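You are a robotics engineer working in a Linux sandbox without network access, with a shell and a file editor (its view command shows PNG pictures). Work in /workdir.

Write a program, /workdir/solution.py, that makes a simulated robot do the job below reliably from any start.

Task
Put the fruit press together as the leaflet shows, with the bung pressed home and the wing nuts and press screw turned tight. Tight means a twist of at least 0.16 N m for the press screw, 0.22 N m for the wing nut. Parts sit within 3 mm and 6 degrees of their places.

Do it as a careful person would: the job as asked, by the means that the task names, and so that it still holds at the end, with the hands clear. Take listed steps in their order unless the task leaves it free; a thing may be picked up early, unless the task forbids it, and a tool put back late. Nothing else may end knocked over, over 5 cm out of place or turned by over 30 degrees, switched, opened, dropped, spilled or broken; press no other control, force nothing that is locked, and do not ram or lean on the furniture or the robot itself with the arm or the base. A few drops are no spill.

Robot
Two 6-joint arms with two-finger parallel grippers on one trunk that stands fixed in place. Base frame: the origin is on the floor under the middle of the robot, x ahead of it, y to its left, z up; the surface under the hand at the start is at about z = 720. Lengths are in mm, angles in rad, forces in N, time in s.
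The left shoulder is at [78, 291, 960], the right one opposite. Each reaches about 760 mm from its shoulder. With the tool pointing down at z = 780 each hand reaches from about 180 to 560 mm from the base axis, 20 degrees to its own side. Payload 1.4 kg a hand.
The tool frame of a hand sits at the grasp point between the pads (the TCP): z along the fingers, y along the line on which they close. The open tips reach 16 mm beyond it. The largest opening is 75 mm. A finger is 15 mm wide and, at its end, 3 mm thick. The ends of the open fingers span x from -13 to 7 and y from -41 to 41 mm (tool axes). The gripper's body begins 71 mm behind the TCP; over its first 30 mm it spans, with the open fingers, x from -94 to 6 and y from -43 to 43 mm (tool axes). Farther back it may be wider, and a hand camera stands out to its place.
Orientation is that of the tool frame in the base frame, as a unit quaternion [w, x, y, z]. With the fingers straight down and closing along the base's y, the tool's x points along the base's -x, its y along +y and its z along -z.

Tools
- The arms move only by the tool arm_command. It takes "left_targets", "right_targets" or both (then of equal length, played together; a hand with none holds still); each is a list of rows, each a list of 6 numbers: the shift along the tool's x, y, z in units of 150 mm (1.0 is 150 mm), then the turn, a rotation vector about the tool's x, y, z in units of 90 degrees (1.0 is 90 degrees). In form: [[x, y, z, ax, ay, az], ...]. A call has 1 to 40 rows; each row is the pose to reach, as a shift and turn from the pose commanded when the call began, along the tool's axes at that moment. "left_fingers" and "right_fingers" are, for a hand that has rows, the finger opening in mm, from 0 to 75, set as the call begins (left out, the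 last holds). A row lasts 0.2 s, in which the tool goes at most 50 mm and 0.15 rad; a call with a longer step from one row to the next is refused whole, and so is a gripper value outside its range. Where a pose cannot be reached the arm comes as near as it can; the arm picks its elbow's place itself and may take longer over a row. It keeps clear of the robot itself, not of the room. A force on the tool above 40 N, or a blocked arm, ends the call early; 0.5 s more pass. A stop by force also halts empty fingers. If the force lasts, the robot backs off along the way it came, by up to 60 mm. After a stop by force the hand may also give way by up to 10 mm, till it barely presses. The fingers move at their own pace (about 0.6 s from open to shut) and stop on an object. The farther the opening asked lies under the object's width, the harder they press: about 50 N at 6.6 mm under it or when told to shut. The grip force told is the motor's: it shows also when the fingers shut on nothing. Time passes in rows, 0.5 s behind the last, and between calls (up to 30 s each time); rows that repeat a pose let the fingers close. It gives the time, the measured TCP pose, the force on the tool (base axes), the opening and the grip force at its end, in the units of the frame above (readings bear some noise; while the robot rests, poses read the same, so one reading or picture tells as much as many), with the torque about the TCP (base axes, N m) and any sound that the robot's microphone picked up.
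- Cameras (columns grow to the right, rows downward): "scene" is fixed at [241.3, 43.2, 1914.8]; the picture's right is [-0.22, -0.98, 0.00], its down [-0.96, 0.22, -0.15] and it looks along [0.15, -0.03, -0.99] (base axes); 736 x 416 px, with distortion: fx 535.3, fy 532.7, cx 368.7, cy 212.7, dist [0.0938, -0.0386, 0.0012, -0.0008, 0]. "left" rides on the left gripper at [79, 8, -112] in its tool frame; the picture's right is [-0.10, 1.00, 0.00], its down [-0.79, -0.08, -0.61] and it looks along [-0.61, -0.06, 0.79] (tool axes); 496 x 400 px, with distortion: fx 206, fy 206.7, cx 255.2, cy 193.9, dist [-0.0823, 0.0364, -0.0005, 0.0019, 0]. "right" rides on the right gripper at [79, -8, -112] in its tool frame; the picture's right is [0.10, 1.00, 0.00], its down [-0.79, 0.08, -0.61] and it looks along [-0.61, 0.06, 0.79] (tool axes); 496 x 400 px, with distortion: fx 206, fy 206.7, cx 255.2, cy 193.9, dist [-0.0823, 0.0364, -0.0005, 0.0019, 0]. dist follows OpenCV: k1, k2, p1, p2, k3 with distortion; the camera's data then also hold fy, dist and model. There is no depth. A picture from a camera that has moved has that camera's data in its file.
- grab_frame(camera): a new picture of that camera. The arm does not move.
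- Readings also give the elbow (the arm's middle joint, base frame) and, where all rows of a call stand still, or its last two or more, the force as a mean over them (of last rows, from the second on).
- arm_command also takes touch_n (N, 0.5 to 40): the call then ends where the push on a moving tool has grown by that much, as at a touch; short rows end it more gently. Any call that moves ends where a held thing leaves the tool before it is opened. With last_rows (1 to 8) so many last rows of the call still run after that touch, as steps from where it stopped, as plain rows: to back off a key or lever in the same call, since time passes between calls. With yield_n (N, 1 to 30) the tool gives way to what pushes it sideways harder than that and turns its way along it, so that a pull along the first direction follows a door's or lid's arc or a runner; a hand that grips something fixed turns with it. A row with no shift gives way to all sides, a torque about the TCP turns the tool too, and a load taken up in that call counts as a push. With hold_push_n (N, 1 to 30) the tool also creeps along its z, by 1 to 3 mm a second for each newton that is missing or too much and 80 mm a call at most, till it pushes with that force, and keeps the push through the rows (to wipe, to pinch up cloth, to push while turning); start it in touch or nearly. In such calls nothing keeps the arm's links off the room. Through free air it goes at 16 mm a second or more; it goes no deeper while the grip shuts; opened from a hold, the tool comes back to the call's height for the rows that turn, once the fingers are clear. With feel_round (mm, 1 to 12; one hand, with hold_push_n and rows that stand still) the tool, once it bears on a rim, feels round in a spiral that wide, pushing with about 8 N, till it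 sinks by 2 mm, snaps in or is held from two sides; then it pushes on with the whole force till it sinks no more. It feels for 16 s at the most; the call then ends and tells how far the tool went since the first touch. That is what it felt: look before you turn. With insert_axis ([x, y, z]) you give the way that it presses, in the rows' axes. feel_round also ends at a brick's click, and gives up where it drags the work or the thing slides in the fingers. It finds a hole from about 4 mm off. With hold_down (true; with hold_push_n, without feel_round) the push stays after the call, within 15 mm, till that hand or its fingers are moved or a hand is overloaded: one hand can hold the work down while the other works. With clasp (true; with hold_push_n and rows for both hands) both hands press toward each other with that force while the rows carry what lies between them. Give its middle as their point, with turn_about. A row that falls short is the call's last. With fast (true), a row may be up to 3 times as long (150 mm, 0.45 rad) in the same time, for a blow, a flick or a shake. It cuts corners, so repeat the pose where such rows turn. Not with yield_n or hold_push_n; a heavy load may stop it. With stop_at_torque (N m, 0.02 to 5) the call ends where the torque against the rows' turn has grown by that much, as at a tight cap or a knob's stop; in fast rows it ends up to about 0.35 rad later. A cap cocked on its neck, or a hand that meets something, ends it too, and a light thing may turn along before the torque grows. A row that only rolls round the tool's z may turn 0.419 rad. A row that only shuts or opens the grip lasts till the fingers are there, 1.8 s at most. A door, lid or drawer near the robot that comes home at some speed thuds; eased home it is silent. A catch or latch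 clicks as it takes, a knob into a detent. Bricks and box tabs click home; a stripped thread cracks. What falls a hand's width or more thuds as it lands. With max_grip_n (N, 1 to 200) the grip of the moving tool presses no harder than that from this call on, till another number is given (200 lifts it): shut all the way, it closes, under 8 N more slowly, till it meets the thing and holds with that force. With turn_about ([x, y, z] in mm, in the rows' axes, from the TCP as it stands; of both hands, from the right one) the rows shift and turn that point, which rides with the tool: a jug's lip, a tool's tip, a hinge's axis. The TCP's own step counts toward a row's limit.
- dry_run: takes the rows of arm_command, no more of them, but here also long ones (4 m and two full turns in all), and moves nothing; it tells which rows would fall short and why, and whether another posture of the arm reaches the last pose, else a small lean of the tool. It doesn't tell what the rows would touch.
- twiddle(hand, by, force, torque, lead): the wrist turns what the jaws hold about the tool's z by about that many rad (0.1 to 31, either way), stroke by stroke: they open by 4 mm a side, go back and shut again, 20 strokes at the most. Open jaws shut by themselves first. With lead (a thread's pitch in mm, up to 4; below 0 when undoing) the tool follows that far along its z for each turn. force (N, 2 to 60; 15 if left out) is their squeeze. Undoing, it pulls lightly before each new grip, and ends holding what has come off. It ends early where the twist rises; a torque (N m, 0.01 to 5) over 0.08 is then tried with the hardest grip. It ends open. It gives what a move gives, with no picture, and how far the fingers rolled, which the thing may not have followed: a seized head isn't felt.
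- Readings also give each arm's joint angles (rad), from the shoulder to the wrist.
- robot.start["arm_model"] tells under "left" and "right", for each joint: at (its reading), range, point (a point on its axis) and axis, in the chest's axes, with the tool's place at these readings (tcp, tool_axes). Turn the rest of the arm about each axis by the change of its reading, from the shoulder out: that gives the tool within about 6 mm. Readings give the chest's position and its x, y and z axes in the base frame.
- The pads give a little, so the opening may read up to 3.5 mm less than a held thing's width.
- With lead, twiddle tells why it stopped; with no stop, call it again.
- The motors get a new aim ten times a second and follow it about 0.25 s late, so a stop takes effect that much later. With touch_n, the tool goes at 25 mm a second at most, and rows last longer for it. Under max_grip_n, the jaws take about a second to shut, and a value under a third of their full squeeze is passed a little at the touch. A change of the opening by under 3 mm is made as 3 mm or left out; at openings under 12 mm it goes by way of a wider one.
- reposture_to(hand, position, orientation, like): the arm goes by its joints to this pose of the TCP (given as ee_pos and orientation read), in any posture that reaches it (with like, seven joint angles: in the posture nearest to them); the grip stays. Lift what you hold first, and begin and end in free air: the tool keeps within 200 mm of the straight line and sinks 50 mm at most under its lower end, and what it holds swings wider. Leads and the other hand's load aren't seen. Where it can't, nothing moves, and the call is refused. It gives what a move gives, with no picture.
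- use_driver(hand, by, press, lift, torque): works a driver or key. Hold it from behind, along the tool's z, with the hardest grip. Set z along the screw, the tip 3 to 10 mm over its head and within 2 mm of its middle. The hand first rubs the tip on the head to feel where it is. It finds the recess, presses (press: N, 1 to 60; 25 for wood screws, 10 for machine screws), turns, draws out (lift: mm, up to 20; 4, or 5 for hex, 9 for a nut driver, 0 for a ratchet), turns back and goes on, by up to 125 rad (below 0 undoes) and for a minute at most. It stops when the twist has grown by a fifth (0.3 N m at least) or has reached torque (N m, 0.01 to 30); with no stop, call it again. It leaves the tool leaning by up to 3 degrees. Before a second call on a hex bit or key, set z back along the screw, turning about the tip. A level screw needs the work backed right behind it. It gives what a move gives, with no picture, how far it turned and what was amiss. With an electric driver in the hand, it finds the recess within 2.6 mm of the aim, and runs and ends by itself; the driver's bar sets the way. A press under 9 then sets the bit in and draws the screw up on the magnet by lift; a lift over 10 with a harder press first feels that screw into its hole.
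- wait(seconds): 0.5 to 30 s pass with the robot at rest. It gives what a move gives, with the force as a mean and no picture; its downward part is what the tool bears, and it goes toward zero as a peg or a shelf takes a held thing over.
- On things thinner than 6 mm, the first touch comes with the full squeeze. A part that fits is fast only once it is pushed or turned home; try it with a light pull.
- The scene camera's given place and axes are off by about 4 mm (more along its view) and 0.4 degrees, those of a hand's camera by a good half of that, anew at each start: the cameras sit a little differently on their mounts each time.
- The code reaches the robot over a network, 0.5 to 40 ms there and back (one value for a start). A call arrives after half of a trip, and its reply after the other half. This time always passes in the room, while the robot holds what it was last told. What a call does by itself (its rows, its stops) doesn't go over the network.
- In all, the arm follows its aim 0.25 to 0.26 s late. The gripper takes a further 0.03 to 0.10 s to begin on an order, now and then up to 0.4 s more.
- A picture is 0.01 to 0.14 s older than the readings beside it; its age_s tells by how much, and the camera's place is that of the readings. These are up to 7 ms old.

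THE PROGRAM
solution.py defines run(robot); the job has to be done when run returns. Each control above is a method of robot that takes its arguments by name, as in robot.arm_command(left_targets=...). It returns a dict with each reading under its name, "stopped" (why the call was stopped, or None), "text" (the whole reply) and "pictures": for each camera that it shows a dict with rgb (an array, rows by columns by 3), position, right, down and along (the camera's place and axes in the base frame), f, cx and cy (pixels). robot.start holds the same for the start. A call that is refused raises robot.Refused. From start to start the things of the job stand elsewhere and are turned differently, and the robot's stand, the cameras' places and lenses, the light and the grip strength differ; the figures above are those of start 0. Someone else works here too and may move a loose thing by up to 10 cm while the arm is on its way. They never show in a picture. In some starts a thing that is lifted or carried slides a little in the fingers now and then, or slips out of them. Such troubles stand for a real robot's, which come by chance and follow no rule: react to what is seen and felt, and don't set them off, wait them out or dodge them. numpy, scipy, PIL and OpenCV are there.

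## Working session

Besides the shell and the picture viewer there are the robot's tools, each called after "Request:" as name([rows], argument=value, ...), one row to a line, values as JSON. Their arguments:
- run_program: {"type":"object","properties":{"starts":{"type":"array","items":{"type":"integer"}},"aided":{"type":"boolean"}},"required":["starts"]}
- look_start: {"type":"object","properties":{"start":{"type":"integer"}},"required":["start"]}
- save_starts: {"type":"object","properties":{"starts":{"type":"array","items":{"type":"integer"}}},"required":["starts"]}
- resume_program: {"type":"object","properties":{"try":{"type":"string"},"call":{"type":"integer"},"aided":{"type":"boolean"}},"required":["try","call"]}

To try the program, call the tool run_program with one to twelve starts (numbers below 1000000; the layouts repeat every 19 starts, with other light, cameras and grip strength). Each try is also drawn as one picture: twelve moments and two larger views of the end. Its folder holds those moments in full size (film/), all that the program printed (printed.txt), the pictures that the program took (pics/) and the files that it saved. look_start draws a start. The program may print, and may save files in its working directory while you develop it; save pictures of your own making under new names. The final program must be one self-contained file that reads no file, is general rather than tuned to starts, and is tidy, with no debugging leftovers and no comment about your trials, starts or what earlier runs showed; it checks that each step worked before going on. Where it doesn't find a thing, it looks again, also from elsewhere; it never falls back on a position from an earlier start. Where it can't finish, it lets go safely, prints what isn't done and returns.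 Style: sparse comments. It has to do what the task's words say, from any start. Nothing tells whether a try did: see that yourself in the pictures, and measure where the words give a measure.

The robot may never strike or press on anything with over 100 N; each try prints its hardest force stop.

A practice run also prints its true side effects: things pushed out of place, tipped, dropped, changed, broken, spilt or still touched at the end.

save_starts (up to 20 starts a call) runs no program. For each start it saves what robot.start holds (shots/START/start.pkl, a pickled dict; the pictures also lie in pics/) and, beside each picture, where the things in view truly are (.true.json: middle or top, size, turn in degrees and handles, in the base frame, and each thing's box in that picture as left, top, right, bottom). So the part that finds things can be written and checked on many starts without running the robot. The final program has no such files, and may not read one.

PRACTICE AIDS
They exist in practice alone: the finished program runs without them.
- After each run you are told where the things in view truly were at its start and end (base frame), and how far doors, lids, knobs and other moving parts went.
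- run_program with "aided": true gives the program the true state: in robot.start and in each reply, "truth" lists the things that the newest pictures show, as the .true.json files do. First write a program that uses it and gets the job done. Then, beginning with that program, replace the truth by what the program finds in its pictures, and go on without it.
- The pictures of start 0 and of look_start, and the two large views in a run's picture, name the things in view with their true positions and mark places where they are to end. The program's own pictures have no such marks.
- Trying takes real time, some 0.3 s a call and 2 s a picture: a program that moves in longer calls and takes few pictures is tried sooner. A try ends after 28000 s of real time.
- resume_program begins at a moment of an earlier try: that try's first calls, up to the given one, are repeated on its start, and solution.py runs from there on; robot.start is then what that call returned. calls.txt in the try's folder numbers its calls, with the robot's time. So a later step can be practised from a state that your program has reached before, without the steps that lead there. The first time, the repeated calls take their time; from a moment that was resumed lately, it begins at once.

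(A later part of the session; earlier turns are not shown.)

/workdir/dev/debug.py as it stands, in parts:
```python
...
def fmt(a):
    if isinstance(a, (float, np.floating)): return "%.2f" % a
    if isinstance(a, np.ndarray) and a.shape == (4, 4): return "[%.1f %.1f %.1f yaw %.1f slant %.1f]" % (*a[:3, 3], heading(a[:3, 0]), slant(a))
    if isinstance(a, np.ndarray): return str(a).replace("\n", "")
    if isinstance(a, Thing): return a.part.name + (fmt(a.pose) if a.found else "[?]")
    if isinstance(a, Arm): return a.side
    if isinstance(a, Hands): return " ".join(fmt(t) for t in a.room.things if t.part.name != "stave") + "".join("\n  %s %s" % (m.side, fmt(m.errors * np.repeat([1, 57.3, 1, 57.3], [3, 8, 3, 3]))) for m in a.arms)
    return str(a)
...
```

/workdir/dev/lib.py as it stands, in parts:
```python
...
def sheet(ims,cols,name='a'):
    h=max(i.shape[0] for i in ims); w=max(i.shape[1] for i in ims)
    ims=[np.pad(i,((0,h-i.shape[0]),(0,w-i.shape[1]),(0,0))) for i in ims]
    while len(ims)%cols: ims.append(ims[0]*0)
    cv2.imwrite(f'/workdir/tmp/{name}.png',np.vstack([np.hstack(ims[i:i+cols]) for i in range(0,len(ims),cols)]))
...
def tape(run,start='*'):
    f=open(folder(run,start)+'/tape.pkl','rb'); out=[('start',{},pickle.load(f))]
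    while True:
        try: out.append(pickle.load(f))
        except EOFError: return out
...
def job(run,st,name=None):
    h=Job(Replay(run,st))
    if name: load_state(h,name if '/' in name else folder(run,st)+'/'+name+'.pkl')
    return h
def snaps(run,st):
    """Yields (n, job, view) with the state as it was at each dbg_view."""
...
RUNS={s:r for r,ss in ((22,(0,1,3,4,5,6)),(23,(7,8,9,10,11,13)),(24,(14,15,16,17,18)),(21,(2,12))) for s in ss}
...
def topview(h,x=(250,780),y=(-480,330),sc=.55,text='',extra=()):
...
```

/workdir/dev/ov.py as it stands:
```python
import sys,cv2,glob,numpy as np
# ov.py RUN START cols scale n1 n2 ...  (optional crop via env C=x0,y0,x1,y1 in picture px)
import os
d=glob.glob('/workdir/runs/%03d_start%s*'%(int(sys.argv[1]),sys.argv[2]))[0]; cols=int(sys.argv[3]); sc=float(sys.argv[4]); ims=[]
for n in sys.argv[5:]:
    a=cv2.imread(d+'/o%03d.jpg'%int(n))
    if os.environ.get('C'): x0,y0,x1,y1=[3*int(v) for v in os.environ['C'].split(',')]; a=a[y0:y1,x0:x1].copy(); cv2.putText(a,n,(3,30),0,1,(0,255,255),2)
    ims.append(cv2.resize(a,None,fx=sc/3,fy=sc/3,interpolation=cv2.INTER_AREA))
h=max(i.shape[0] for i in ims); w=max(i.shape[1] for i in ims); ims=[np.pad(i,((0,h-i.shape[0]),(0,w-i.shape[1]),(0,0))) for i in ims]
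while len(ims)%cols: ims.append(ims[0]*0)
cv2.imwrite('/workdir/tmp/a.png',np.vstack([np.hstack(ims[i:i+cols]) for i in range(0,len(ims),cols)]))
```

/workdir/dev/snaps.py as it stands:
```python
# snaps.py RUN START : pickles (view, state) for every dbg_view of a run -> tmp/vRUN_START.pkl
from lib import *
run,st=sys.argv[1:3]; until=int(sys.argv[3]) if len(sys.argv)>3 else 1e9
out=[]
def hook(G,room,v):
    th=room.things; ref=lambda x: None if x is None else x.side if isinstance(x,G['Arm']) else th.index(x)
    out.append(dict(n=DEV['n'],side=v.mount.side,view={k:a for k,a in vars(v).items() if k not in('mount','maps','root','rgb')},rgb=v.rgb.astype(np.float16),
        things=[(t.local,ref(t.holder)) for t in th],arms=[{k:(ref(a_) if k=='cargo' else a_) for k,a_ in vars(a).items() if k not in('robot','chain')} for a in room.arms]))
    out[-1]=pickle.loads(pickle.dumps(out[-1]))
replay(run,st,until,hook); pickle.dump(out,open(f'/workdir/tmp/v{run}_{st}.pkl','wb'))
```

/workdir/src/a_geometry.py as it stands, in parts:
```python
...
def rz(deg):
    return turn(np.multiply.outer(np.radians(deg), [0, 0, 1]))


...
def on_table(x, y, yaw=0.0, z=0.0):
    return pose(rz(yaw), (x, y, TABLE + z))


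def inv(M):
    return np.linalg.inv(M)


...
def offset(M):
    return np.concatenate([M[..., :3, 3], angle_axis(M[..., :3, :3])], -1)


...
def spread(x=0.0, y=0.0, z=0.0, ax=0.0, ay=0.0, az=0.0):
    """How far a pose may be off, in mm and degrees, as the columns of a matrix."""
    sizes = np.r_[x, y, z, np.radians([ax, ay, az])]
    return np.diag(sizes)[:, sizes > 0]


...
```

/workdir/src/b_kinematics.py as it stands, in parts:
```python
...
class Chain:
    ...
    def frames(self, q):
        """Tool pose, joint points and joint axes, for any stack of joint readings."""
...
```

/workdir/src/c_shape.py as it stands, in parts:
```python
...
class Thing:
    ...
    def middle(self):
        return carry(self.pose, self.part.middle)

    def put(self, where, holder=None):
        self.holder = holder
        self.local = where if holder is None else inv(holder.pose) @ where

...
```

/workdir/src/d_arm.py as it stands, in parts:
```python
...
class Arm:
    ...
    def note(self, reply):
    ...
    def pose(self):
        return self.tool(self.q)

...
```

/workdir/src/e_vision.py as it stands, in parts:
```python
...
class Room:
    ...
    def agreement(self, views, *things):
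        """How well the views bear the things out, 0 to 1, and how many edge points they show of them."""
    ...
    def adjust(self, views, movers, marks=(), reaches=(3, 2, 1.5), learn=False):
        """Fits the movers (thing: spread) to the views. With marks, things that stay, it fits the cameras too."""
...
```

View /workdir/tmp/a.png

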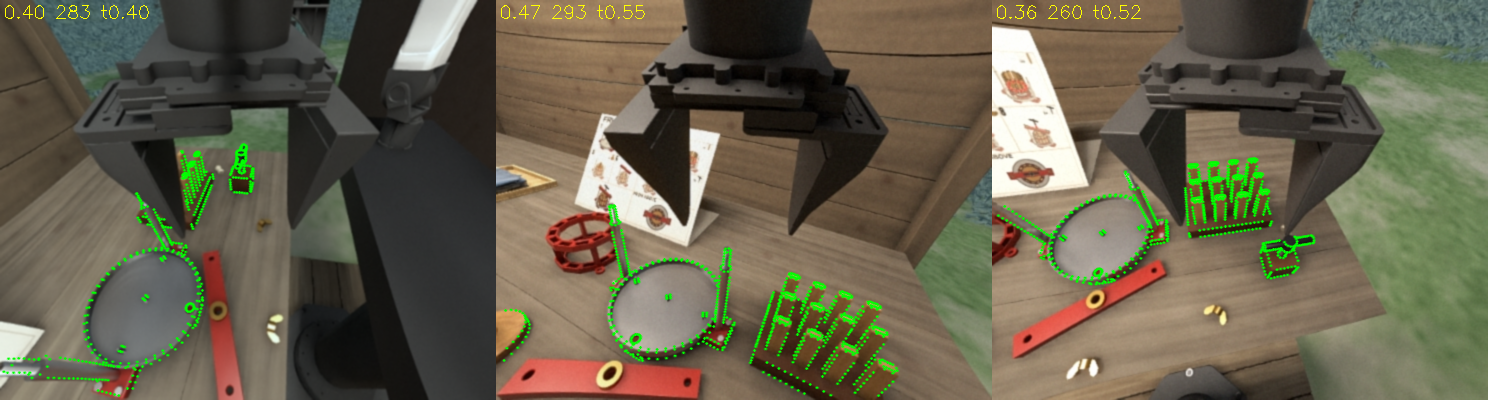

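```bash
cd /workdir/dev; python3 - <<'EOF'
from lib import *
T=tape(41,2); h=job(41,2,'survey'); a=h.left
for i in (49,54):
    r=T[i][2]; a.note(r); M,P,A=a.chain.frames(a.motors); print(np.degrees(a.motors)); print(P, M[:3,3])
print(np.degrees(a.chain.limits).T)
EOF
grep -v 'weigh' ../runs/041_start11/log.txt | sed -n '/^189\/42/,/^236/p' | cut -c1-150; cd ..; C=0,0,1488,1200 python3 dev/ov.py 41 11 3 0.34 46 47 48 49 50 51
```

```text
[  74.65   61.04   76.4    31.24  121.02 -107.88]
[[  60.    300.    919.1 ]
 [  65.29  280.69  960.  ]
 [ 126.4    57.96 1087.8 ]
 [ 181.96 -144.43  947.98]
 [ 196.12 -195.8   883.24]
 [ 204.99 -159.38  845.76]] [ 312.89 -162.01  759.5 ]
[  75.11   57.72   76.9    34.32  120.49 -109.32]
[[  60.    300.    919.1 ]
 [  65.14  280.65  960.  ]
 [ 122.47   64.97 1100.95]
 [ 178.1  -144.25  971.61]
 [ 191.77 -195.43  906.61]
 [ 200.62 -159.02  869.12]] [ 307.6 -163.6  781.8]
[[-148.  -88.    2.  -88.    2. -118.]
 [ 173.  118.  175.   88.  178.  118.]]
189/42 341 SAVE beam
189/42 341 plan wing nut 6.19 carries 2 left tilts (hd 4 tilt 45) (hd -30 tilt 45) width 40 to [320.9 35.2 728.4 yaw 60.0 slant 90.0]
191/43 347   camera [-0.07 -0.26  0.98] [-0.05 -0.12 -0.01] 426.53 436.41 wing nut[382.8 95.8 728.7 yaw 94.3 slant 90.0]
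191/43 347   spot wing nut[382.8 95.8 728.7 yaw 94.3 slant 90.0] 0.81 32 0.51
193/44 350   camera [-1.02 -0.22  0.56] [-0.01 -0.15  0.01] 214.16 198.20 wing nut[382.5 95.6 728.7 yaw 94.2 slant 90.0]
193/44 350   spot wing nut[382.5 95.6 728.7 yaw 94.2 slant 90.0] 0.60 79 0.13
197/44 355   at grasp [-0.64  0.8  -1.26]
198/44 356   gap 38.80 40
201/45 361   in hand [ 0.43  1.11 -0.37  0.05 -0.96 -0.07] 0.62 0.62 66
202/45 365   settled [ 1.55 -1.76  0.38]
203/45 366   lower -2 [-1.42  0.91  0.74] [-0.6  0.8  2.1]
207/45 372 plan wing nut 2.52 carries 1 right tilts (hd -30 tilt -0) (hd -0 tilt 90) width 40 to [500.6 206.7 897.2 yaw 89.8 slant 0.0]
210/46 381   camera [-1.07 -0.63 -0.23] [-0.07  0.17 -0.09] 321.99 202.02 wing nut[319.7 33.8 728.4 yaw 54.8 slant 90.0]
210/46 381   spot wing nut[319.7 33.8 728.4 yaw 54.8 slant 90.0] 0.58 81 0.73
212/47 384   camera [-1.09 -1.57 -1.2 ] [-0.2   0.1  -0.07] 184.68 201.21 wing nut[318.7 32.4 728.4 yaw 56.1 slant 90.0]
212/47 384   spot wing nut[318.7 32.4 728.4 yaw 56.1 slant 90.0] 0.54 74 0.71
217/47 390   at grasp [ 0.79  1.27 -0.2 ]
218/47 392   gap 8.00 40
219/47 392 FAILED the wing nut was missed
220/47 395 plan wing nut 2.52 carries 1 right tilts (hd -34 tilt -0) (hd -0 tilt 90) width 40 to [500.6 206.7 897.2 yaw 89.8 slant 0.0]
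222/48 397   camera [-0.74 -0.44 -0.37] [-0.24  0.19 -0.1 ] 322.47 346.42 wing nut[315.1 28.9 728.4 yaw 48.5 slant 90.0]
222/48 397   spot wing nut[315.1 28.9 728.4 yaw 48.5 slant 90.0] 0.64 81 0.77
224/49 399   camera [-1.97 -1.24 -0.43] [-0.39  0.2   0.03] 183.73 112.06 wing nut[314.8 28.9 728.4 yaw 47.6 slant 90.0]
224/49 399   spot wing nut[314.8 28.9 728.4 yaw 47.6 slant 90.0] 0.49 77 0.71
226/49 402   at grasp [-0.07  0.62 -0.37]
227/49 403 STOPPED stopped in row 2 (right hand): the force on the tool passed its limit at 40 N (the readings are from after the stop); the commanded
228/49 404 FAILED the arm was stopped
229/49 407 plan wing nut 2.52 carries 1 right tilts (hd -42 tilt -0) (hd -0 tilt 90) width 40 to [500.6 206.7 897.2 yaw 89.8 slant 0.0]
231/50 408   camera [-0.41 -0.39  0.04] [-0.14  0.15 -0.09] 350.21 354.69 wing nut[307.9 23.5 728.4 yaw 45.1 slant 90.0]
231/50 408   spot wing nut[307.9 23.5 728.4 yaw 45.1 slant 90.0] 0.09 80 0.01
231/50 408   absent wing nut[307.9 23.5 728.4 yaw 45.1 slant 90.0]
231/50 408 FAILED the wing nut is not where it was
232/51 408 FIND wing nut[?]
233/52 408   try wing nut[304.5 33.8 720.0 yaw 59.7 slant 0.0] 0.68
233/52 408 FIND? wing nut[304.5 33.8 720.0 yaw 59.7 slant 0.0]
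235/53 412   try wing nut[305.1 35.2 720.1 yaw 60.1 slant 0.0] 0.55
235/53 412   try wing nut[305.1 35.2 720.0 yaw 60.2 slant 0.0] 0.55
235/53 412   try wing nut[317.1 49.9 728.4 yaw -45.7 slant 90.0] 0.24
235/53 412 FIND wing nut[305.1 35.2 720.1 yaw 60.1 slant 0.0]
235/53 412 plan wing nut 2.21 carries 1 left tilts (hd -30 tilt 30) (hd -75 tilt 30) width 40 to [500.6 206.7 897.2 yaw 14.8 slant 0.0]
238/54 421   camera [-0.23 -0.08  0.31] [ 0.01 -0.07 -0.07] 454.36 456.19 wing nut[305.1 34.0 720.1 yaw 60.0 slant 0.0]
238/54 421   spot wing nut[305.1 34.0 720.1 yaw 60.0 slant 0.0] 0.74 85 0.38
240/55 423   camera [-0.7   0.33 -0.03] [-0.04 -0.1   0.04] 268.00 267.79 wing nut[305.2 33.7 720.1 yaw 60.6 slant 0.0]
240/55 423   spot wing nut[305.2 33.7 720.1 yaw 60.6 slant 0.0] 0.78 86 0.32
245/55 430   at grasp [0.42 0.79 0.13]
246/55 431   gap 38.80 40
249/56 437   camera [-0.17  0.61 -0.8 ] [0.16 0.2  0.17] 323.32 324.63 {}
249/56 437   in hand [ 0.48  0.26  0.11 -0.39 -2.14  0.24] 0.68 0.69 72
251/57 439   camera [-0.29  0.23 -0.5 ] [0.27 0.19 0.13] 337.87 337.87 {}
251/57 439   in hand [ 0.41  0.07 -0.2   0.15  0.04 -0.18] 0.65 0.65 73
251/57 439   off [-0.31 -1.52  2.44]
254/57 443   settled [ 0.35 -0.06  0.66]
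255/57 444   down [-0.27  0.08  3.87]
256/57 452   felt [-0.02  0.36  5.91]
257/57 457   pushed [-0.11  0.1   5.81]
259/57 459   play [0.42 0.41 0.26]
261/57 464   home [-0.09  0.1   6.26]
265/58 468   camera [-0.32  0.57 -1.05] [0.15 0.2  0.18] 381.34 381.34 {}
265/58 468 PLACED wing nut[500.7 206.9 898.0 yaw 14.7 slant 0.5] [ 0.11  0.19  0.85 -0.39 -0.38 -0.09] 0.58 86
265/58 468 PLACED wing nut[500.7 206.6 911.6 yaw 14.8 slant 0.5] [ 0.08 -0.18 14.39 -0.05  0.51  0.01] 0.17 85
266/58 470 STROKE left (hd 15 tilt 15) 16.80
268/59 473   camera [ 0.58 -0.54 -0.14] [ 0.15 -0.21 -0.2 ] 293.18 333.73 {}
268/59 473   gauge wing nut[500.6 206.7 898.2 yaw 14.1 slant 0.0] 0.63 0.34
270/59 476   gap 15.70 [0.13 0.69 3.56]
271/59 480   twist 112.50 0.03 -0.67 15.70
```

View /workdir/tmp/a.png

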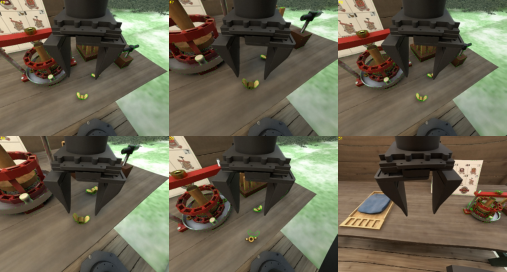

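```bash
cd /workdir; cat dev/ov.py; C=450,450,1050,950 python3 dev/ov.py 41 11 2 1.6 47 49
```

```text
import sys,cv2,glob,numpy as np
# ov.py RUN START cols scale n1 n2 ...  (optional crop via env C=x0,y0,x1,y1 in picture px)
import os
d=glob.glob('/workdir/runs/%03d_start%s*'%(int(sys.argv[1]),sys.argv[2]))[0]; cols=int(sys.argv[3]); sc=float(sys.argv[4]); ims=[]
for n in sys.argv[5:]:
    a=cv2.imread(d+'/o%03d.jpg'%int(n))
    if os.environ.get('C'): x0,y0,x1,y1=[3*int(v) for v in os.environ['C'].split(',')]; a=a[y0:y1,x0:x1].copy(); cv2.putText(a,n,(3,30),0,1,(0,255,255),2)
    ims.append(cv2.resize(a,None,fx=sc/3,fy=sc/3,interpolation=cv2.INTER_AREA))
h=max(i.shape[0] for i in ims); w=max(i.shape[1] for i in ims); ims=[np.pad(i,((0,h-i.shape[0]),(0,w-i.shape[1]),(0,0))) for i in ims]
while len(ims)%cols: ims.append(ims[0]*0)
cv2.imwrite('/workdir/tmp/a.png',np.vstack([np.hstack(ims[i:i+cols]) for i in range(0,len(ims),cols)]))Traceback (most recent call last):
  File "/workdir/dev/ov.py", line 7, in <module>
    if os.environ.get('C'): x0,y0,x1,y1=[3*int(v) for v in os.environ['C'].split(',')]; a=a[y0:y1,x0:x1].copy(); cv2.putText(a,n,(3,30),0,1,(0,255,255),2)
                                                                                                                 ~~~~~~~~~~~^^^^^^^^^^^^^^^^^^^^^^^^^^^^^^
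cv2.error: OpenCV(4.12.0) :-1: error: (-5:Bad argument) in function 'putText'
> Overload resolution failed:
>  - Layout of the output array img is incompatible with cv::Mat
>  - Expected Ptr<cv::UMat> for argument 'img'
```

View /workdir/tmp/a.png

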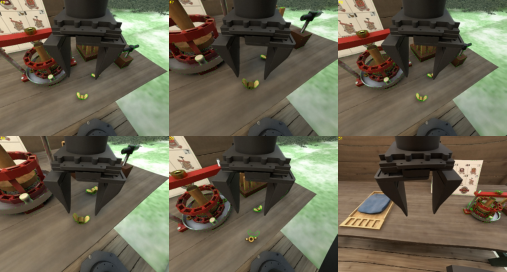

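```bash
cd /workdir; C=150,150,350,320 python3 dev/ov.py 41 11 3 2.6 44 47 49; cd dev; python3 - <<'EOF'
from lib import *
T=tape(41,11)
for i in list(range(195,199))+list(range(213,219))+list(range(225,228)):
    n,k,r=T[i]; s='left' if 'left_targets' in k else 'right'
    print(i,s,r[s+'_ee_pos'],r[s+'_contact_force'],r[s+'_finger_gap'],r[s+'_gripper_force'],k.get(s+'_fingers'))
EOF
```

```text
195 left [388.0, 99.6, 737.1] [-1.4, 0.4, 0.6] 53.5 0.2 None
196 left [388.5, 101.2, 737.4] [-1.4, 0.4, 1.2] 53.5 0.0 None
197 left [388.2, 101.3, 737.0] [-1.4, -0.4, 1.2] 53.5 0.0 None
198 left [388.7, 101.4, 737.3] [-1.2, -0.1, 0.5] 38.8 55.7 0.0
213 right [332.1, 23.7, 763.3] [-0.9, 0.0, 1.1] 54.2 0.1 None
214 right [331.2, 23.7, 763.6] [0.2, 1.2, 0.0] 54.2 0.1 None
215 right [329.1, 23.1, 742.2] [0.7, -0.7, 0.8] 54.2 0.1 None
216 right [328.4, 23.2, 741.6] [-0.2, -0.1, 0.5] 54.2 0.1 None
217 right [328.8, 23.0, 741.7] [0.3, 0.3, 0.7] 54.2 0.0 None
218 right [331.2, 25.4, 750.0] [0.0, -1.1, 3.5] 8.0 55.6 0.0
225 right [325.3, 18.6, 762.9] [0.4, 0.5, 0.3] 53.5 0.1 None
226 right [326.2, 16.6, 740.7] [0.0, 1.1, 0.0] 53.5 0.2 None
227 right [327.2, 19.4, 744.7] [-0.5, 0.0, 0.3] 37.1 0.0 0.0
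```

View /workdir/tmp/a.png

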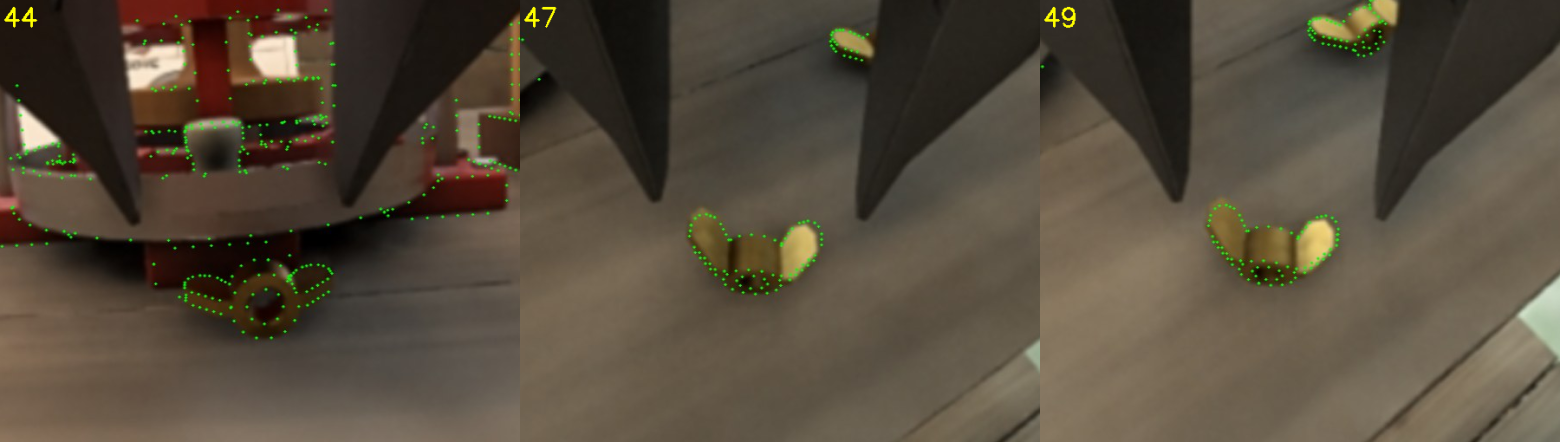

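```bash
cd /workdir/dev; cat snaps.py | head -30; cat > p9.py <<'EOF'
from lib import *
for n,h,v in snaps(41,11):
    if n in (43,44,46,47,48,49):
        nut=min(h.nuts,key=lambda t: np.linalg.norm(t.middle[:2]-[350,70])); P=nut.pose; out=[]
        for roll in range(-24,25,6):
            nut.put(P@pose(rz(roll)))
            h.room.adjust([v],{nut:spread(2,2,0.4,az=6)},reaches=(2.5,1.5))
            out.append(h.room.agreement([v],nut)[0])
        nut.put(P); h.room.adjust([v],{nut:spread(2,2,1,10,10,6)},reaches=(3,2.5,1.5,1.5))
        print(n,np.array(out),np.degrees(offset(inv(P)@nut.pose)[3:]),h.room.agreement([v],nut)[0])
EOF
python3 p9.py
```

```text
# snaps.py RUN START : pickles (view, state) for every dbg_view of a run -> tmp/vRUN_START.pkl
from lib import *
run,st=sys.argv[1:3]; until=int(sys.argv[3]) if len(sys.argv)>3 else 1e9
out=[]
def hook(G,room,v):
    th=room.things; ref=lambda x: None if x is None else x.side if isinstance(x,G['Arm']) else th.index(x)
    out.append(dict(n=DEV['n'],side=v.mount.side,view={k:a for k,a in vars(v).items() if k not in('mount','maps','root','rgb')},rgb=v.rgb.astype(np.float16),
        things=[(t.local,ref(t.holder)) for t in th],arms=[{k:(ref(a_) if k=='cargo' else a_) for k,a_ in vars(a).items() if k not in('robot','chain')} for a in room.arms]))
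    out[-1]=pickle.loads(pickle.dumps(out[-1]))
replay(run,st,until,hook); pickle.dump(out,open(f'/workdir/tmp/v{run}_{st}.pkl','wb'))Traceback (most recent call last):
  File "/workdir/dev/snaps.py", line 10, in <module>
    replay(run,st,until,hook); pickle.dump(out,open(f'/workdir/tmp/v{run}_{st}.pkl','wb'))
    ~~~~~~^^^^^^^^^^^^^^^^^^^
  File "/workdir/dev/lib.py", line 44, in replay
    try: G['run'](R)
         ~~~~~~~~^^^
  File "sol", line 2268, in run
  File "sol", line 1914, in attempt
  File "sol", line 2185, in fit_nut
  File "sol", line 2063, in wind
TypeError: can't multiply sequence by non-int of type 'numpy.bool'
Traceback (most recent call last):
  File "/workdir/dev/p9.py", line 2, in <module>
    for n,h,v in snaps(41,11):
                 ~~~~~^^^^^^^
  File "/workdir/dev/lib.py", line 56, in snaps
    for s in pickle.load(open(f,'rb')):
                         ~~~~^^^^^^^^
FileNotFoundError: [Errno 2] No such file or directory: '/workdir/tmp/v41_11.pkl'
```

```bash
cd /workdir/dev; sed -i 's/    except End as e: print(.replay end:.,e)/    except (End,Exception) as e: print("replay end:",e)/' lib.py; python3 p9.py
```

```text
43 [0.29 0.33 0.47 0.75 0.81 0.54 0.43 0.32 0.24] [-0.04  0.47  0.55] 0.7748230720720632
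44 [0.32 0.33 0.4  0.41 0.61 0.32 0.33 0.35 0.31] [-0.38  0.73 -0.08] 0.6304808921295122
46 [0.44 0.58 0.66 0.65 0.68 0.72 0.78 0.74 0.61] [-0.58  3.1  10.07] 0.7554299744666654
47 [0.41 0.45 0.5  0.54 0.55 0.6  0.71 0.71 0.51] [ 0.11  3.17 15.27] 0.7472005834113051
48 [0.45 0.55 0.62 0.67 0.67 0.73 0.8  0.77 0.65] [-2.66 -0.22  8.42] 0.7469545047849797
49 [0.38 0.38 0.44 0.5  0.48 0.54 0.71 0.7  0.46] [-0.47  2.79 15.58] 0.7448137718017371
```

```bash
cd /workdir; grep -v 'weigh' runs/041_start1/log.txt | sed -n '/^185\/44/,/^233/p' | cut -c1-140; C=170,130,330,290 python3 dev/ov.py 41 1 5 1.9 48 49 50 51 52
```

```text
185/44 322 SAVE beam
185/44 322 plan wing nut 2.51 carries 1 right tilts (hd 61 tilt -0) (hd 0 tilt 90) width 40 to [497.6 60.1 897.2 yaw 90.0 slant 0.0]
187/45 325   camera [-2.12 -0.43  0.12] [0.02 0.11 0.06] 166.26 167.09 wing nut[295.9 -225.9 728.7 yaw 151.9 slant 90.0]
187/45 325   spot wing nut[295.9 -225.9 728.7 yaw 151.9 slant 90.0] 0.70 77 0.78
189/46 327   camera [-2.84 -1.57  0.44] [0.01 0.06 0.  ] 102.14 97.75 wing nut[295.8 -226.7 728.7 yaw 152.5 slant 90.0]
189/46 327   spot wing nut[295.8 -226.7 728.7 yaw 152.5 slant 90.0] 0.66 77 0.54
194/46 334   at grasp [1.1  0.75 1.55]
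195/46 335   gap 38.80 40
198/47 343   camera [-2.39 -0.21 -1.55] [-0.18  0.04 -0.03] 63.07 62.71 {}
198/47 343   in hand [ 0.05 -0.4  -0.06 -0.    0.66 -0.03] 0.70 0.70 63
200/48 345   camera [-2.07 -1.41 -1.27] [-0.25  0.11 -0.02] 71.24 74.56 {}
200/48 345   in hand [-0.02  0.09  0.26  0.14 -0.21 -0.15] 0.55 0.55 62
200/48 345   off [-2.88  3.84  1.78]
202/49 346   camera [-2.13 -1.15 -1.37] [-0.27  0.16  0.06] 74.50 74.50 {}
202/49 346   in hand [ 0.09  0.03 -0.48 -0.09  0.5   0.05] 0.59 0.59 63
202/49 346   off [ 0.89 -0.66  1.14]
205/49 350   settled [-0.23  0.23 -0.81]
206/49 352   down [-0.73  0.03 -2.54]
207/49 359   felt [-1.04  1.29 -2.68]
208/49 364   pushed [-0.89  1.04 -0.82]
210/50 365   camera [-2.1  -1.45 -1.19] [-0.25  0.22  0.13] 74.36 74.36 {}
210/50 365   in hand [-0.   -0.01 -0.08 -0.07  1.39  0.13] 0.60 0.60 60
215/50 372   down [-2.05 -0.15 -2.68]
216/50 380   felt [-1.73  0.95 -4.14]
217/50 384   pushed [-2.44 -1.88 -2.18]
219/51 385   camera [-2.55 -1.15 -1.55] [-0.24  0.29  0.21] 73.41 73.63 {}
219/51 385   in hand [-0.05 -0.03 -0.38 -0.02  0.26  0.11] 0.58 0.58 61
224/51 392   down [-0.61 -1.06 -2.46]
225/51 400   felt [-2.52  5.94  7.3 ]
226/51 404   pushed [-2.13  7.49 15.44]
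228/51 409   home [-2.08  7.52 15.5 ]
232/52 413   camera [-2.75 -1.05 -1.17] [-0.29  0.25  0.19] 67.15 67.14 {}
232/52 413 PLACED wing nut[497.7 60.2 896.8 yaw 90.0 slant 0.9] [ 0.11 -0.03 -0.39 -0.25  0.83 -0.05] 0.19 77
232/52 413 PLACED wing nut[497.6 60.4 915.4 yaw 90.0 slant 0.5] [ 0.32 -0.01 18.2  -0.08  0.44 -0.05] 0.12 74
232/52 413 FAILED the wing nut is not in its place
233/53 413 FIND wing nut[?][ WARN:0@0.055] global loadsave.cpp:275 findDecoder imread_('/workdir/runs/041_start10/o050.jpg'): can't open/read file: check file path/integrity
Traceback (most recent call last):
  File "/workdir/dev/ov.py", line 7, in <module>
    if os.environ.get('C'): x0,y0,x1,y1=[3*int(v) for v in os.environ['C'].split(',')]; a=a[y0:y1,x0:x1].copy(); cv2.putText(a,n,(3,30),0,1,(0,255,255),2)
                                                                                          ~^^^^^^^^^^^^^
TypeError: 'NoneType' object is not subscriptable
```

View /workdir/tmp/a.png

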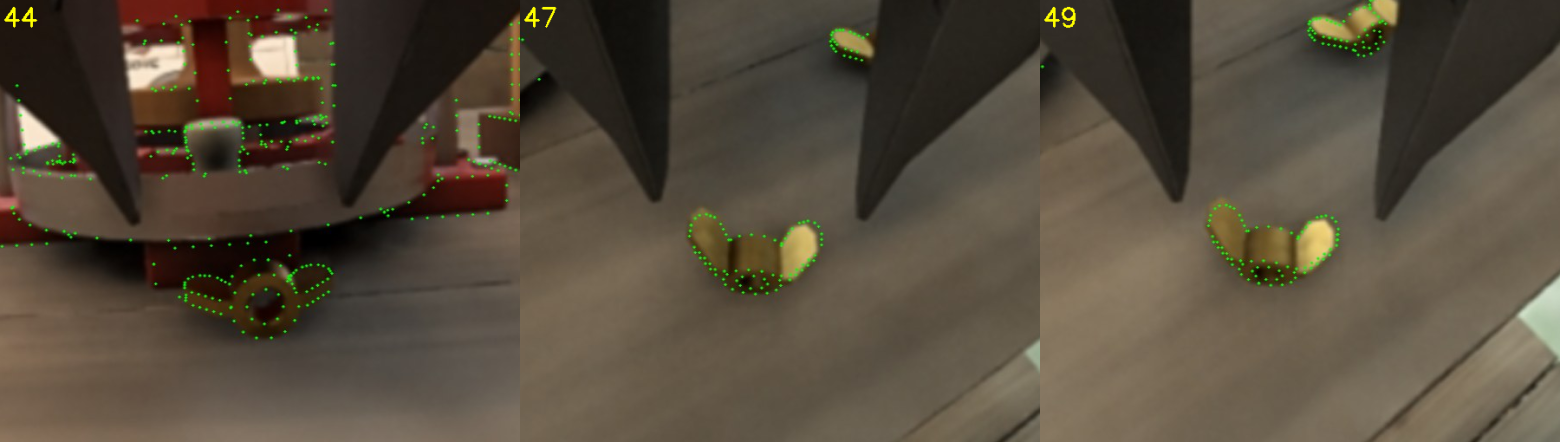

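```bash
cd /workdir; sed -i "s/_start%s\*'/_start%s'/" dev/ov.py; sed -i 's/_start$2\*|/_start$2|/' L; python3 dev/ov.py 41 1 3 1.05 49 51 52
```

```text
(no output)
```

View /workdir/tmp/a.png

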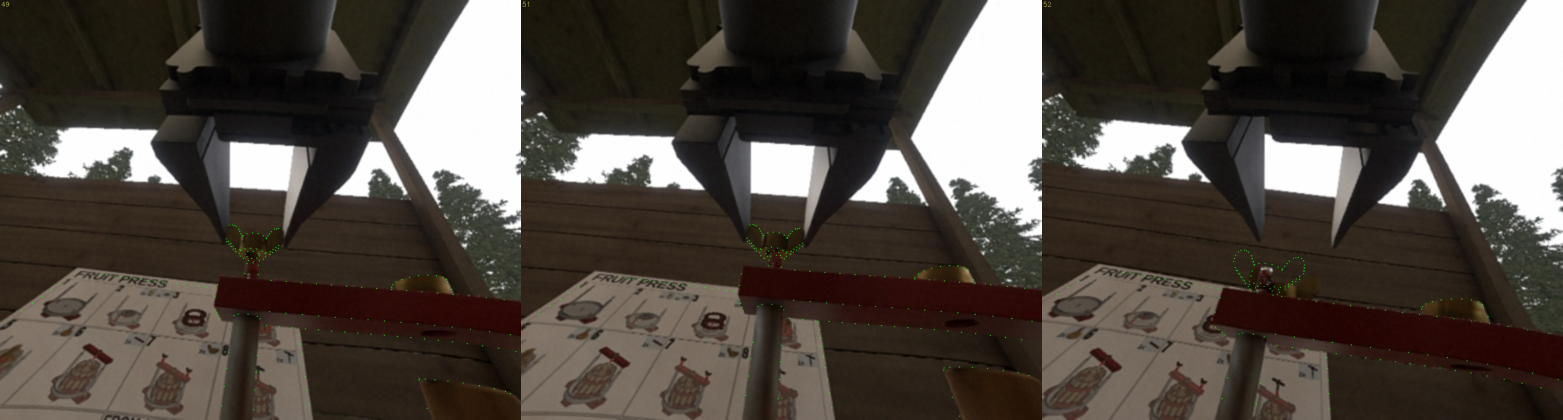

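```bash
cd /workdir; grep -v 'weigh' runs/041_start6/log.txt | sed -n '/^25\/11 39 plan/,/^44/p' | cut -c1-140 | head -12;  grep -v 'weigh' runs/041_start10/log.txt | sed -n '/^25\/11 38 plan/,/^36/p' | cut -c1-140 | head -22; python3 dev/ov.py 41 6 1 1.3 12; cp tmp/a.png tmp/b.png;  python3 dev/ov.py 41 10 2 1.3 12 13; python3 -c "
import cv2,numpy as np; cv2.imwrite('tmp/a.png',np.hstack([cv2.imread('tmp/b.png'),cv2.imread('tmp/a.png')]))"
```

```text
25/11 39 plan bung 6.66 carries 2 right tilts (hd -62 tilt -0) (hd 90 tilt -0) width 18 to [350.0 -245.8 729.0 yaw 90.0 slant 90.0]
27/12 64   camera [ 0.31 -0.16  0.22] [-0.01 -0.02  0.01] 39.20 39.49 bung[391.6 -380.7 729.0 yaw -62.4 slant 90.0]
27/12 64   alike [23.89  7.87]
27/12 64   spot bung[391.5 -380.7 728.9 yaw -62.3 slant 90.0] 0.68 58 0.72
27/12 64   absent block[388.3 -320.4 719.5 yaw -0.1 slant 0.0]
27/12 64 FAILED the block is not where it was
28/13 64   try block[512.4 -77.4 746.0 yaw 13.9 slant 0.0] 0.33
28/13 64   try block[582.1 29.2 746.0 yaw 23.9 slant 0.0] 0.12
28/13 64   try block[524.1 67.2 746.0 yaw 37.2 slant 0.0] 0.08
28/13 64 FIND block[?]
29/14 64 FIND block[?]
30/15 64   try block[387.8 -319.9 720.0 yaw 0.3 slant 0.0] 0.71
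25/11 38 plan bung 3.55 carries 1 right tilts (hd 137 tilt -30) (hd -0 tilt 60) width 18 to [418.1 59.1 739.3 yaw -0.3 slant 0.0]
27/12 63   camera [-0.7  -0.55 -0.41] [ 0.05  0.05 -0.12] 120.83 120.24 bung[416.4 -63.1 729.2 yaw 136.7 slant 90.0]
27/12 63   alike [21.02  3.79]
27/12 63   spot bung[416.5 -63.0 729.3 yaw 137.0 slant 90.0] 0.65 54 0.59
29/13 65   camera [-0.62 -0.87 -1.47] [ 0.01  0.14 -0.13] 38.70 40.04 bung[421.7 -59.1 729.3 yaw 136.4 slant 90.0]
29/13 65   alike [ -6.06 -13.08]
29/13 65   spot bung[421.6 -59.0 729.3 yaw 136.2 slant 90.0] 0.12 44 0.00
29/13 65   absent bung[421.6 -59.0 729.3 yaw 136.2 slant 90.0]
29/13 65 FAILED the bung is not where it was
31/14 68   alike [-0.95 -0.38]
31/14 68   try bung[223.6 157.0 729.0 yaw 20.4 slant 90.0] 0.29
31/14 68   alike [2.14 0.31]
31/14 68   try bung[753.3 409.6 729.0 yaw -1.5 slant 90.0] 0.30
31/14 68 FIND bung[?]
32/15 68   alike [23.16  6.78]
32/15 68   try bung[354.2 -34.5 729.0 yaw 158.0 slant 90.0] 0.66
32/15 68 FIND? bung[354.2 -34.5 729.0 yaw 158.0 slant 90.0]
34/16 73   alike [25.71 -4.87]
34/16 73   try bung[354.9 -34.5 729.0 yaw 158.9 slant 90.0] 0.72
34/16 73 FIND bung[354.9 -34.5 729.0 yaw 158.9 slant 90.0]
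34/16 73 plan bung 4.10 carries 1 right tilts (hd 159 tilt -30) (hd -0 tilt 60) width 18 to [418.1 59.1 739.3 yaw -0.3 slant 0.0]
36/17 77   camera [-1.41 -0.97  1.04] [ 0.06 -0.09  0.14] 112.79 112.65 bung[354.5 -35.0 729.0 yaw 158.7 slant 90.0]
```

View /workdir/tmp/a.png

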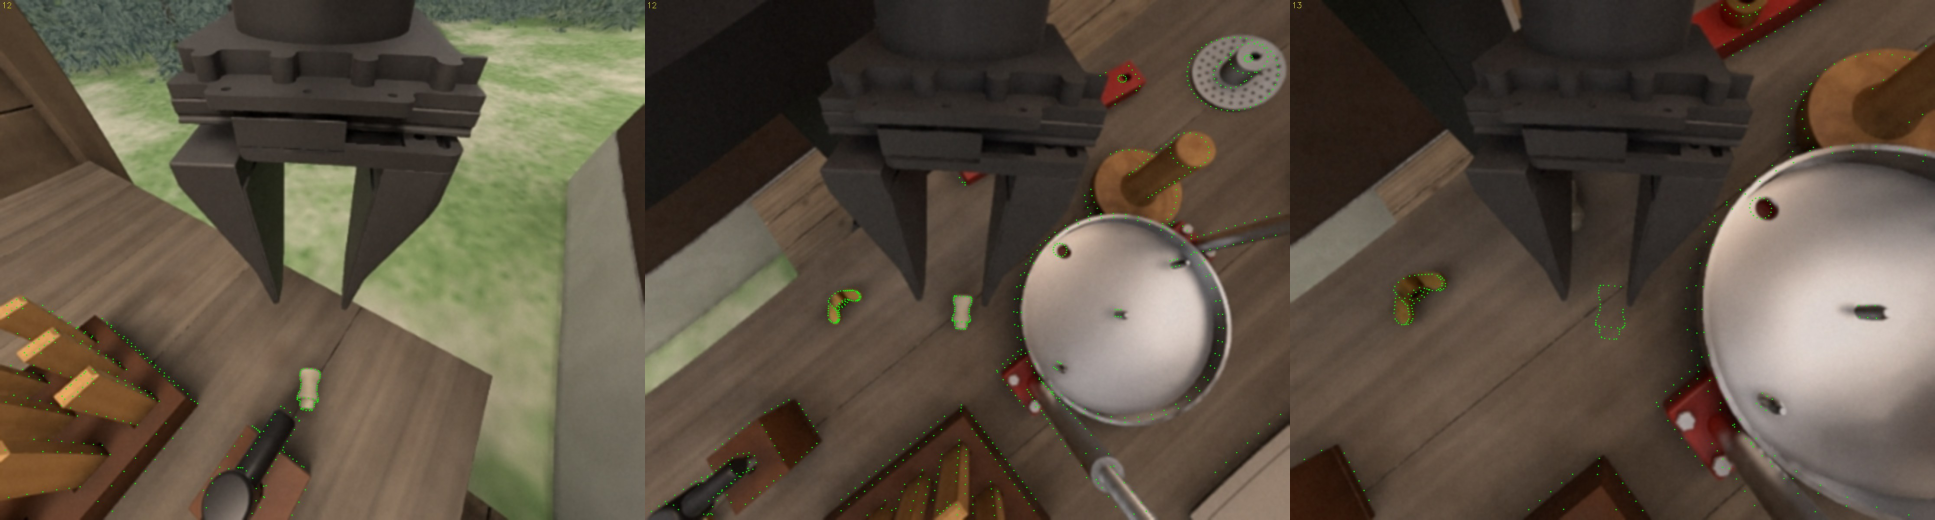

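```bash
cd /workdir/dev; cat t2.py | head -20; echo; cat p7.py; python3 - <<'EOF'
from lib import *
ims=[]
for s in (0,3,4,5,8,9,12,13,14,16,17,18):
    h=job(RUNS[s],s,'survey')
    if s==17: h.bung.put(on_table(600,40,0)@h.bung.part.rests[0][0]) if not h.bung.found else None
    ims.append(topview(h,x=(270,760),y=(-470,260),sc=.62,text=s))
sheet(ims,4)
EOF
```

```text
from lib import *
sheet([topview(job(RUNS[st],st,'survey' if st!=17 else 'strainer'),text=st,y=(-470,260),sc=.54) for st in (0,3,4,5,8,9,11,12,13,14,17,18,1,2,16,7)],4)

from p6 import *
H,T,Ln=grid(np.arange(-180,180,10.),np.arange(-30,71,5.),np.arange(-60,61,10.)).T
RR=rz(H)@rx(Ln)@pointing(0,T)
def touch(h,t,p,ext=0):
    P=h.planner; tools=pose(RR,p)@shift(-1.5,0,-15-ext); res=[]; st=Stop(t.pose); st.entry=0
    for arm in h.arms:
        c=P.reach_cost(arm,tools,100); ok=np.flatnonzero(c<NO_WAY)
        if len(ok): c[ok]+=P.crowd_cost(arm,tools[ok],np.zeros(len(ok)),st,[t])
        k=c.argmin(); res.append('%s r%d n%d'%(arm.side[0],len(ok),(c<NO_WAY).sum())+(' %.1f l%d t%d hd%.0f'%(c[k],Ln[k],T[k],H[k]) if c[k]<NO_WAY else ''))
    return ' | '.join(res)
if __name__=='__main__':
  for st,w in CASES[int(sys.argv[1])::2]:
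    for stage in (0,1):
        h=job(RUNS[st],st,'survey' if st!=17 else 'strainer'); t=h.bung if w=='b' else h.nuts[int(w[1])]
        if stage: keep=h.bung.pose; assemble(h); h.beam.local=None; h.bung.put(keep)
        p=np.r_[t.middle[:2],TABLE+6]
        print(st,w,stage,'tip:',touch(h,t,p),flush=True)
```

View /workdir/tmp/a.png

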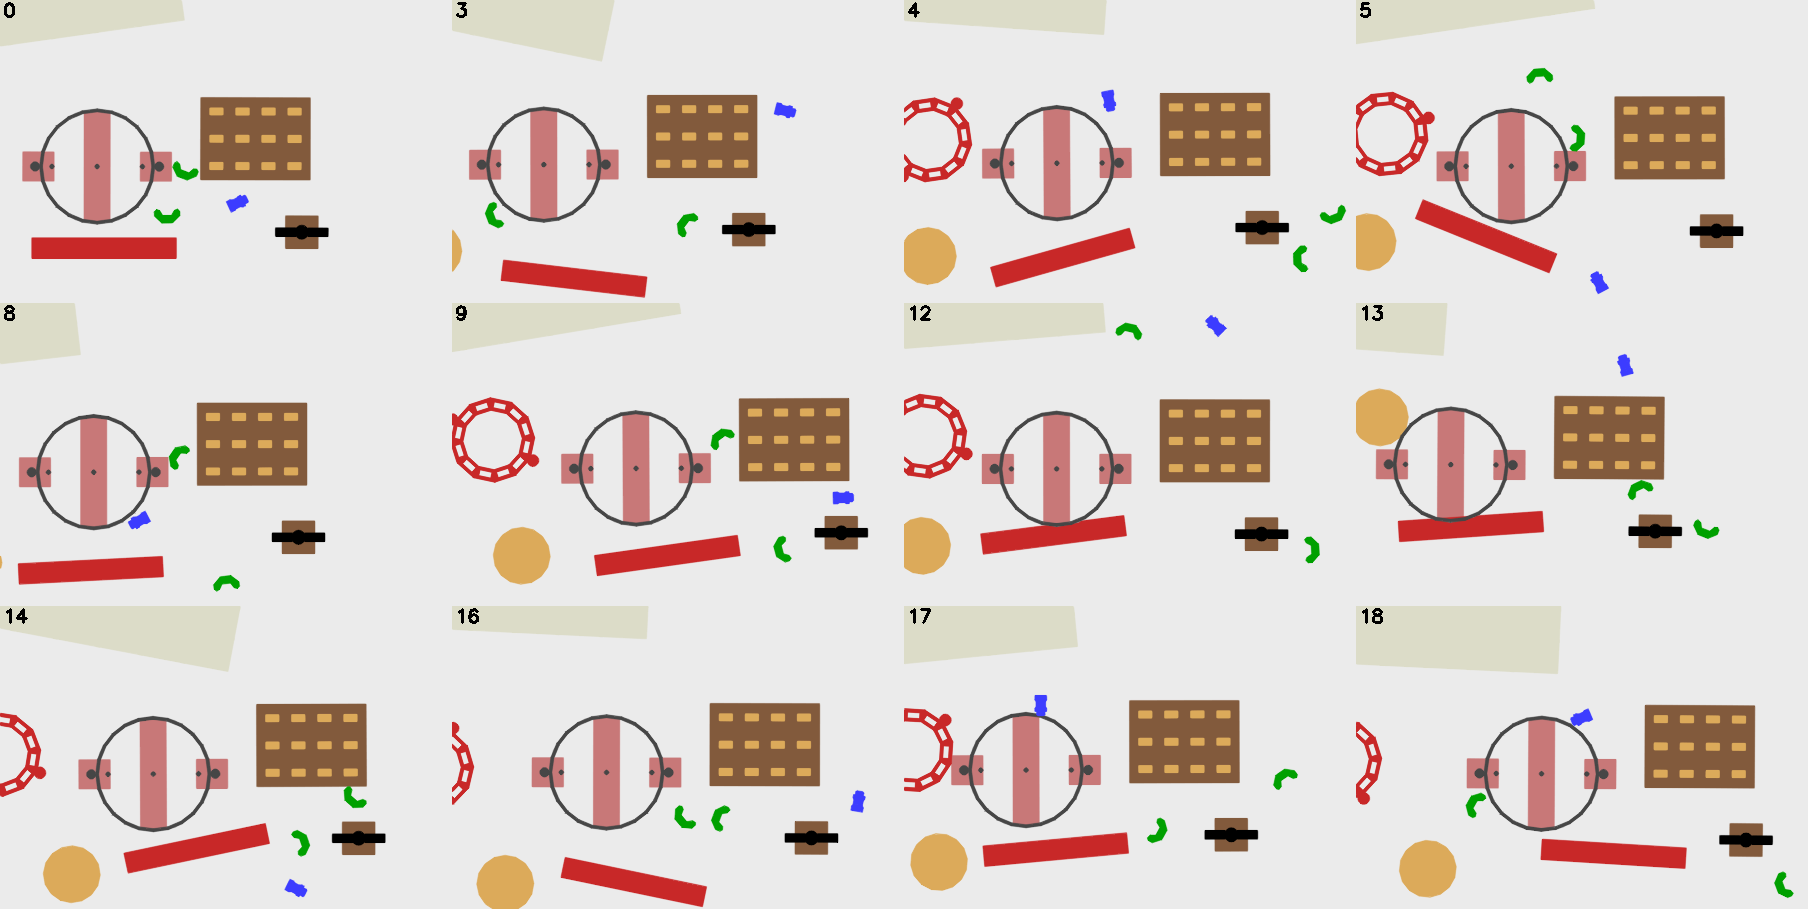

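```bash
cd /workdir/dev; cat p6.py; grep 'SURVEY' ../runs/024_start17/log.txt | cut -c1-600; grep -h 'FIND.*bung' ../runs/024_start17/log.txt | tail -3; python3 -c "
from lib import *
h=job(24,17,'strainer'); print(fmt(h.bung))"
```

```text
from lib import *
def rough(part,leans):
    R=part.rests[-1][0][:3,:3]; corners=np.vstack(part.solids)@R.T; out=[]
    for spin in rz(np.arange(0,360,10)):
        lo,hi=(corners@spin).min(0),(corners@spin).max(0)
        for lean in leans:
            for tilt in range(-30,60,5):
                out.append((pose(R.T@spin)@pose(p=(lo+hi)/2)@pose(rx(lean)@pointing(0,tilt))@shift(-2,0,-11.5),hi[1]-lo[1],lean,tilt))
    return out
def feas(h,t,leans,spare=12):
    P=h.planner; G=rough(t.part,leans); tools=t.pose@np.array([g[0] for g in G]); w=np.array([g[1] for g in G]); res=[]
    # lift so that the lower fingertip clears the table
    tips=np.array([[x,y,16] for x in(8,-5) for y in (-1,1)],float)
    for i in range(len(G)):
        low=carry(tools[i],tips*[1,(w[i]+spare)/2+2,1])[:,2].min(); tools[i,2,3]+=max(0,TABLE+1.5-low)
    st=Stop(t.pose)
    for arm in h.arms:
        c=P.reach_cost(arm,tools,st.rise); ok=np.flatnonzero(c<NO_WAY)
        if len(ok):
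            c[ok]+=P.crowd_cost(arm,tools[ok],w[ok]+spare,st,[t])
        k=c.argmin(); res.append('%s r%d n%d'%(arm.side[0],len(ok),(c<NO_WAY).sum())+(' %.1f l%d t%d hd%.0f'%(c[k],G[k][2],G[k][3],heading(np.cross(tools[k,:3,1],UP))) if c[k]<NO_WAY else ''))
    return ' | '.join(res)
CASES=[(0,'n1'),(4,'b'),(5,'n0'),(5,'n1'),(8,'n0'),(9,'b'),(9,'n0'),(12,'b'),(12,'n1'),(13,'b'),(14,'b'),(14,'n1'),(17,'b'),(18,'b'),(18,'n1')]
if __name__=='__main__':
  for st,w in CASES[int(sys.argv[1])::2]:
    for stage in (0,1):
        h=job(RUNS[st],st,'survey' if st!=17 else 'strainer'); t=h.bung if w=='b' else h.nuts[int(w[1])]
        if stage: keep=h.bung.pose; assemble(h); h.beam.local=None; h.bung.put(keep)
        print(st,w,stage,'level:',feas(h,t,[0]),' LEAN:',feas(h,t,[-25,-12,12,25]),flush=True)
25/11 40 SURVEY base[496.0 63.8 720.0 yaw 0.1 slant 0.0] rack[541.8 -191.6 720.0 yaw 0.1 slant 0.0] basket cage[528.4 248.8 719.9 yaw 131.4 slant 0.0] cross beam[367.8 16.0 720.3 yaw 95.2 slant 0.0] press ram[347.8 204.2 719.9 yaw 6.5 slant 0.0] strainer disc[384.8 477.8 720.0 yaw 0.5 slant 0.0] block[391.7 -267.2 719.3 yaw 0.1 slant 0.0] bung[?] leaflet[676.8 193.5 720.0 yaw 5.6 slant 0.0] wing nut[492.3 -346.4 728.5 yaw -55.8 slant 90.0] wing nut[391.7 -158.9 728.7 yaw 151.4 slant 90.0] press screw[391.7 -267.2 723.3 yaw 90.1 slant 0.0]
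101/45 215 FIND bung[?]
104/46 224 FIND? bung[594.9 69.6 729.0 yaw 89.3 slant 90.0]
104/46 224 FIND bung[594.9 69.6 729.0 yaw 89.3 slant 90.0]
bung[594.9 69.6 729.0 yaw 89.3 slant 90.0]
```

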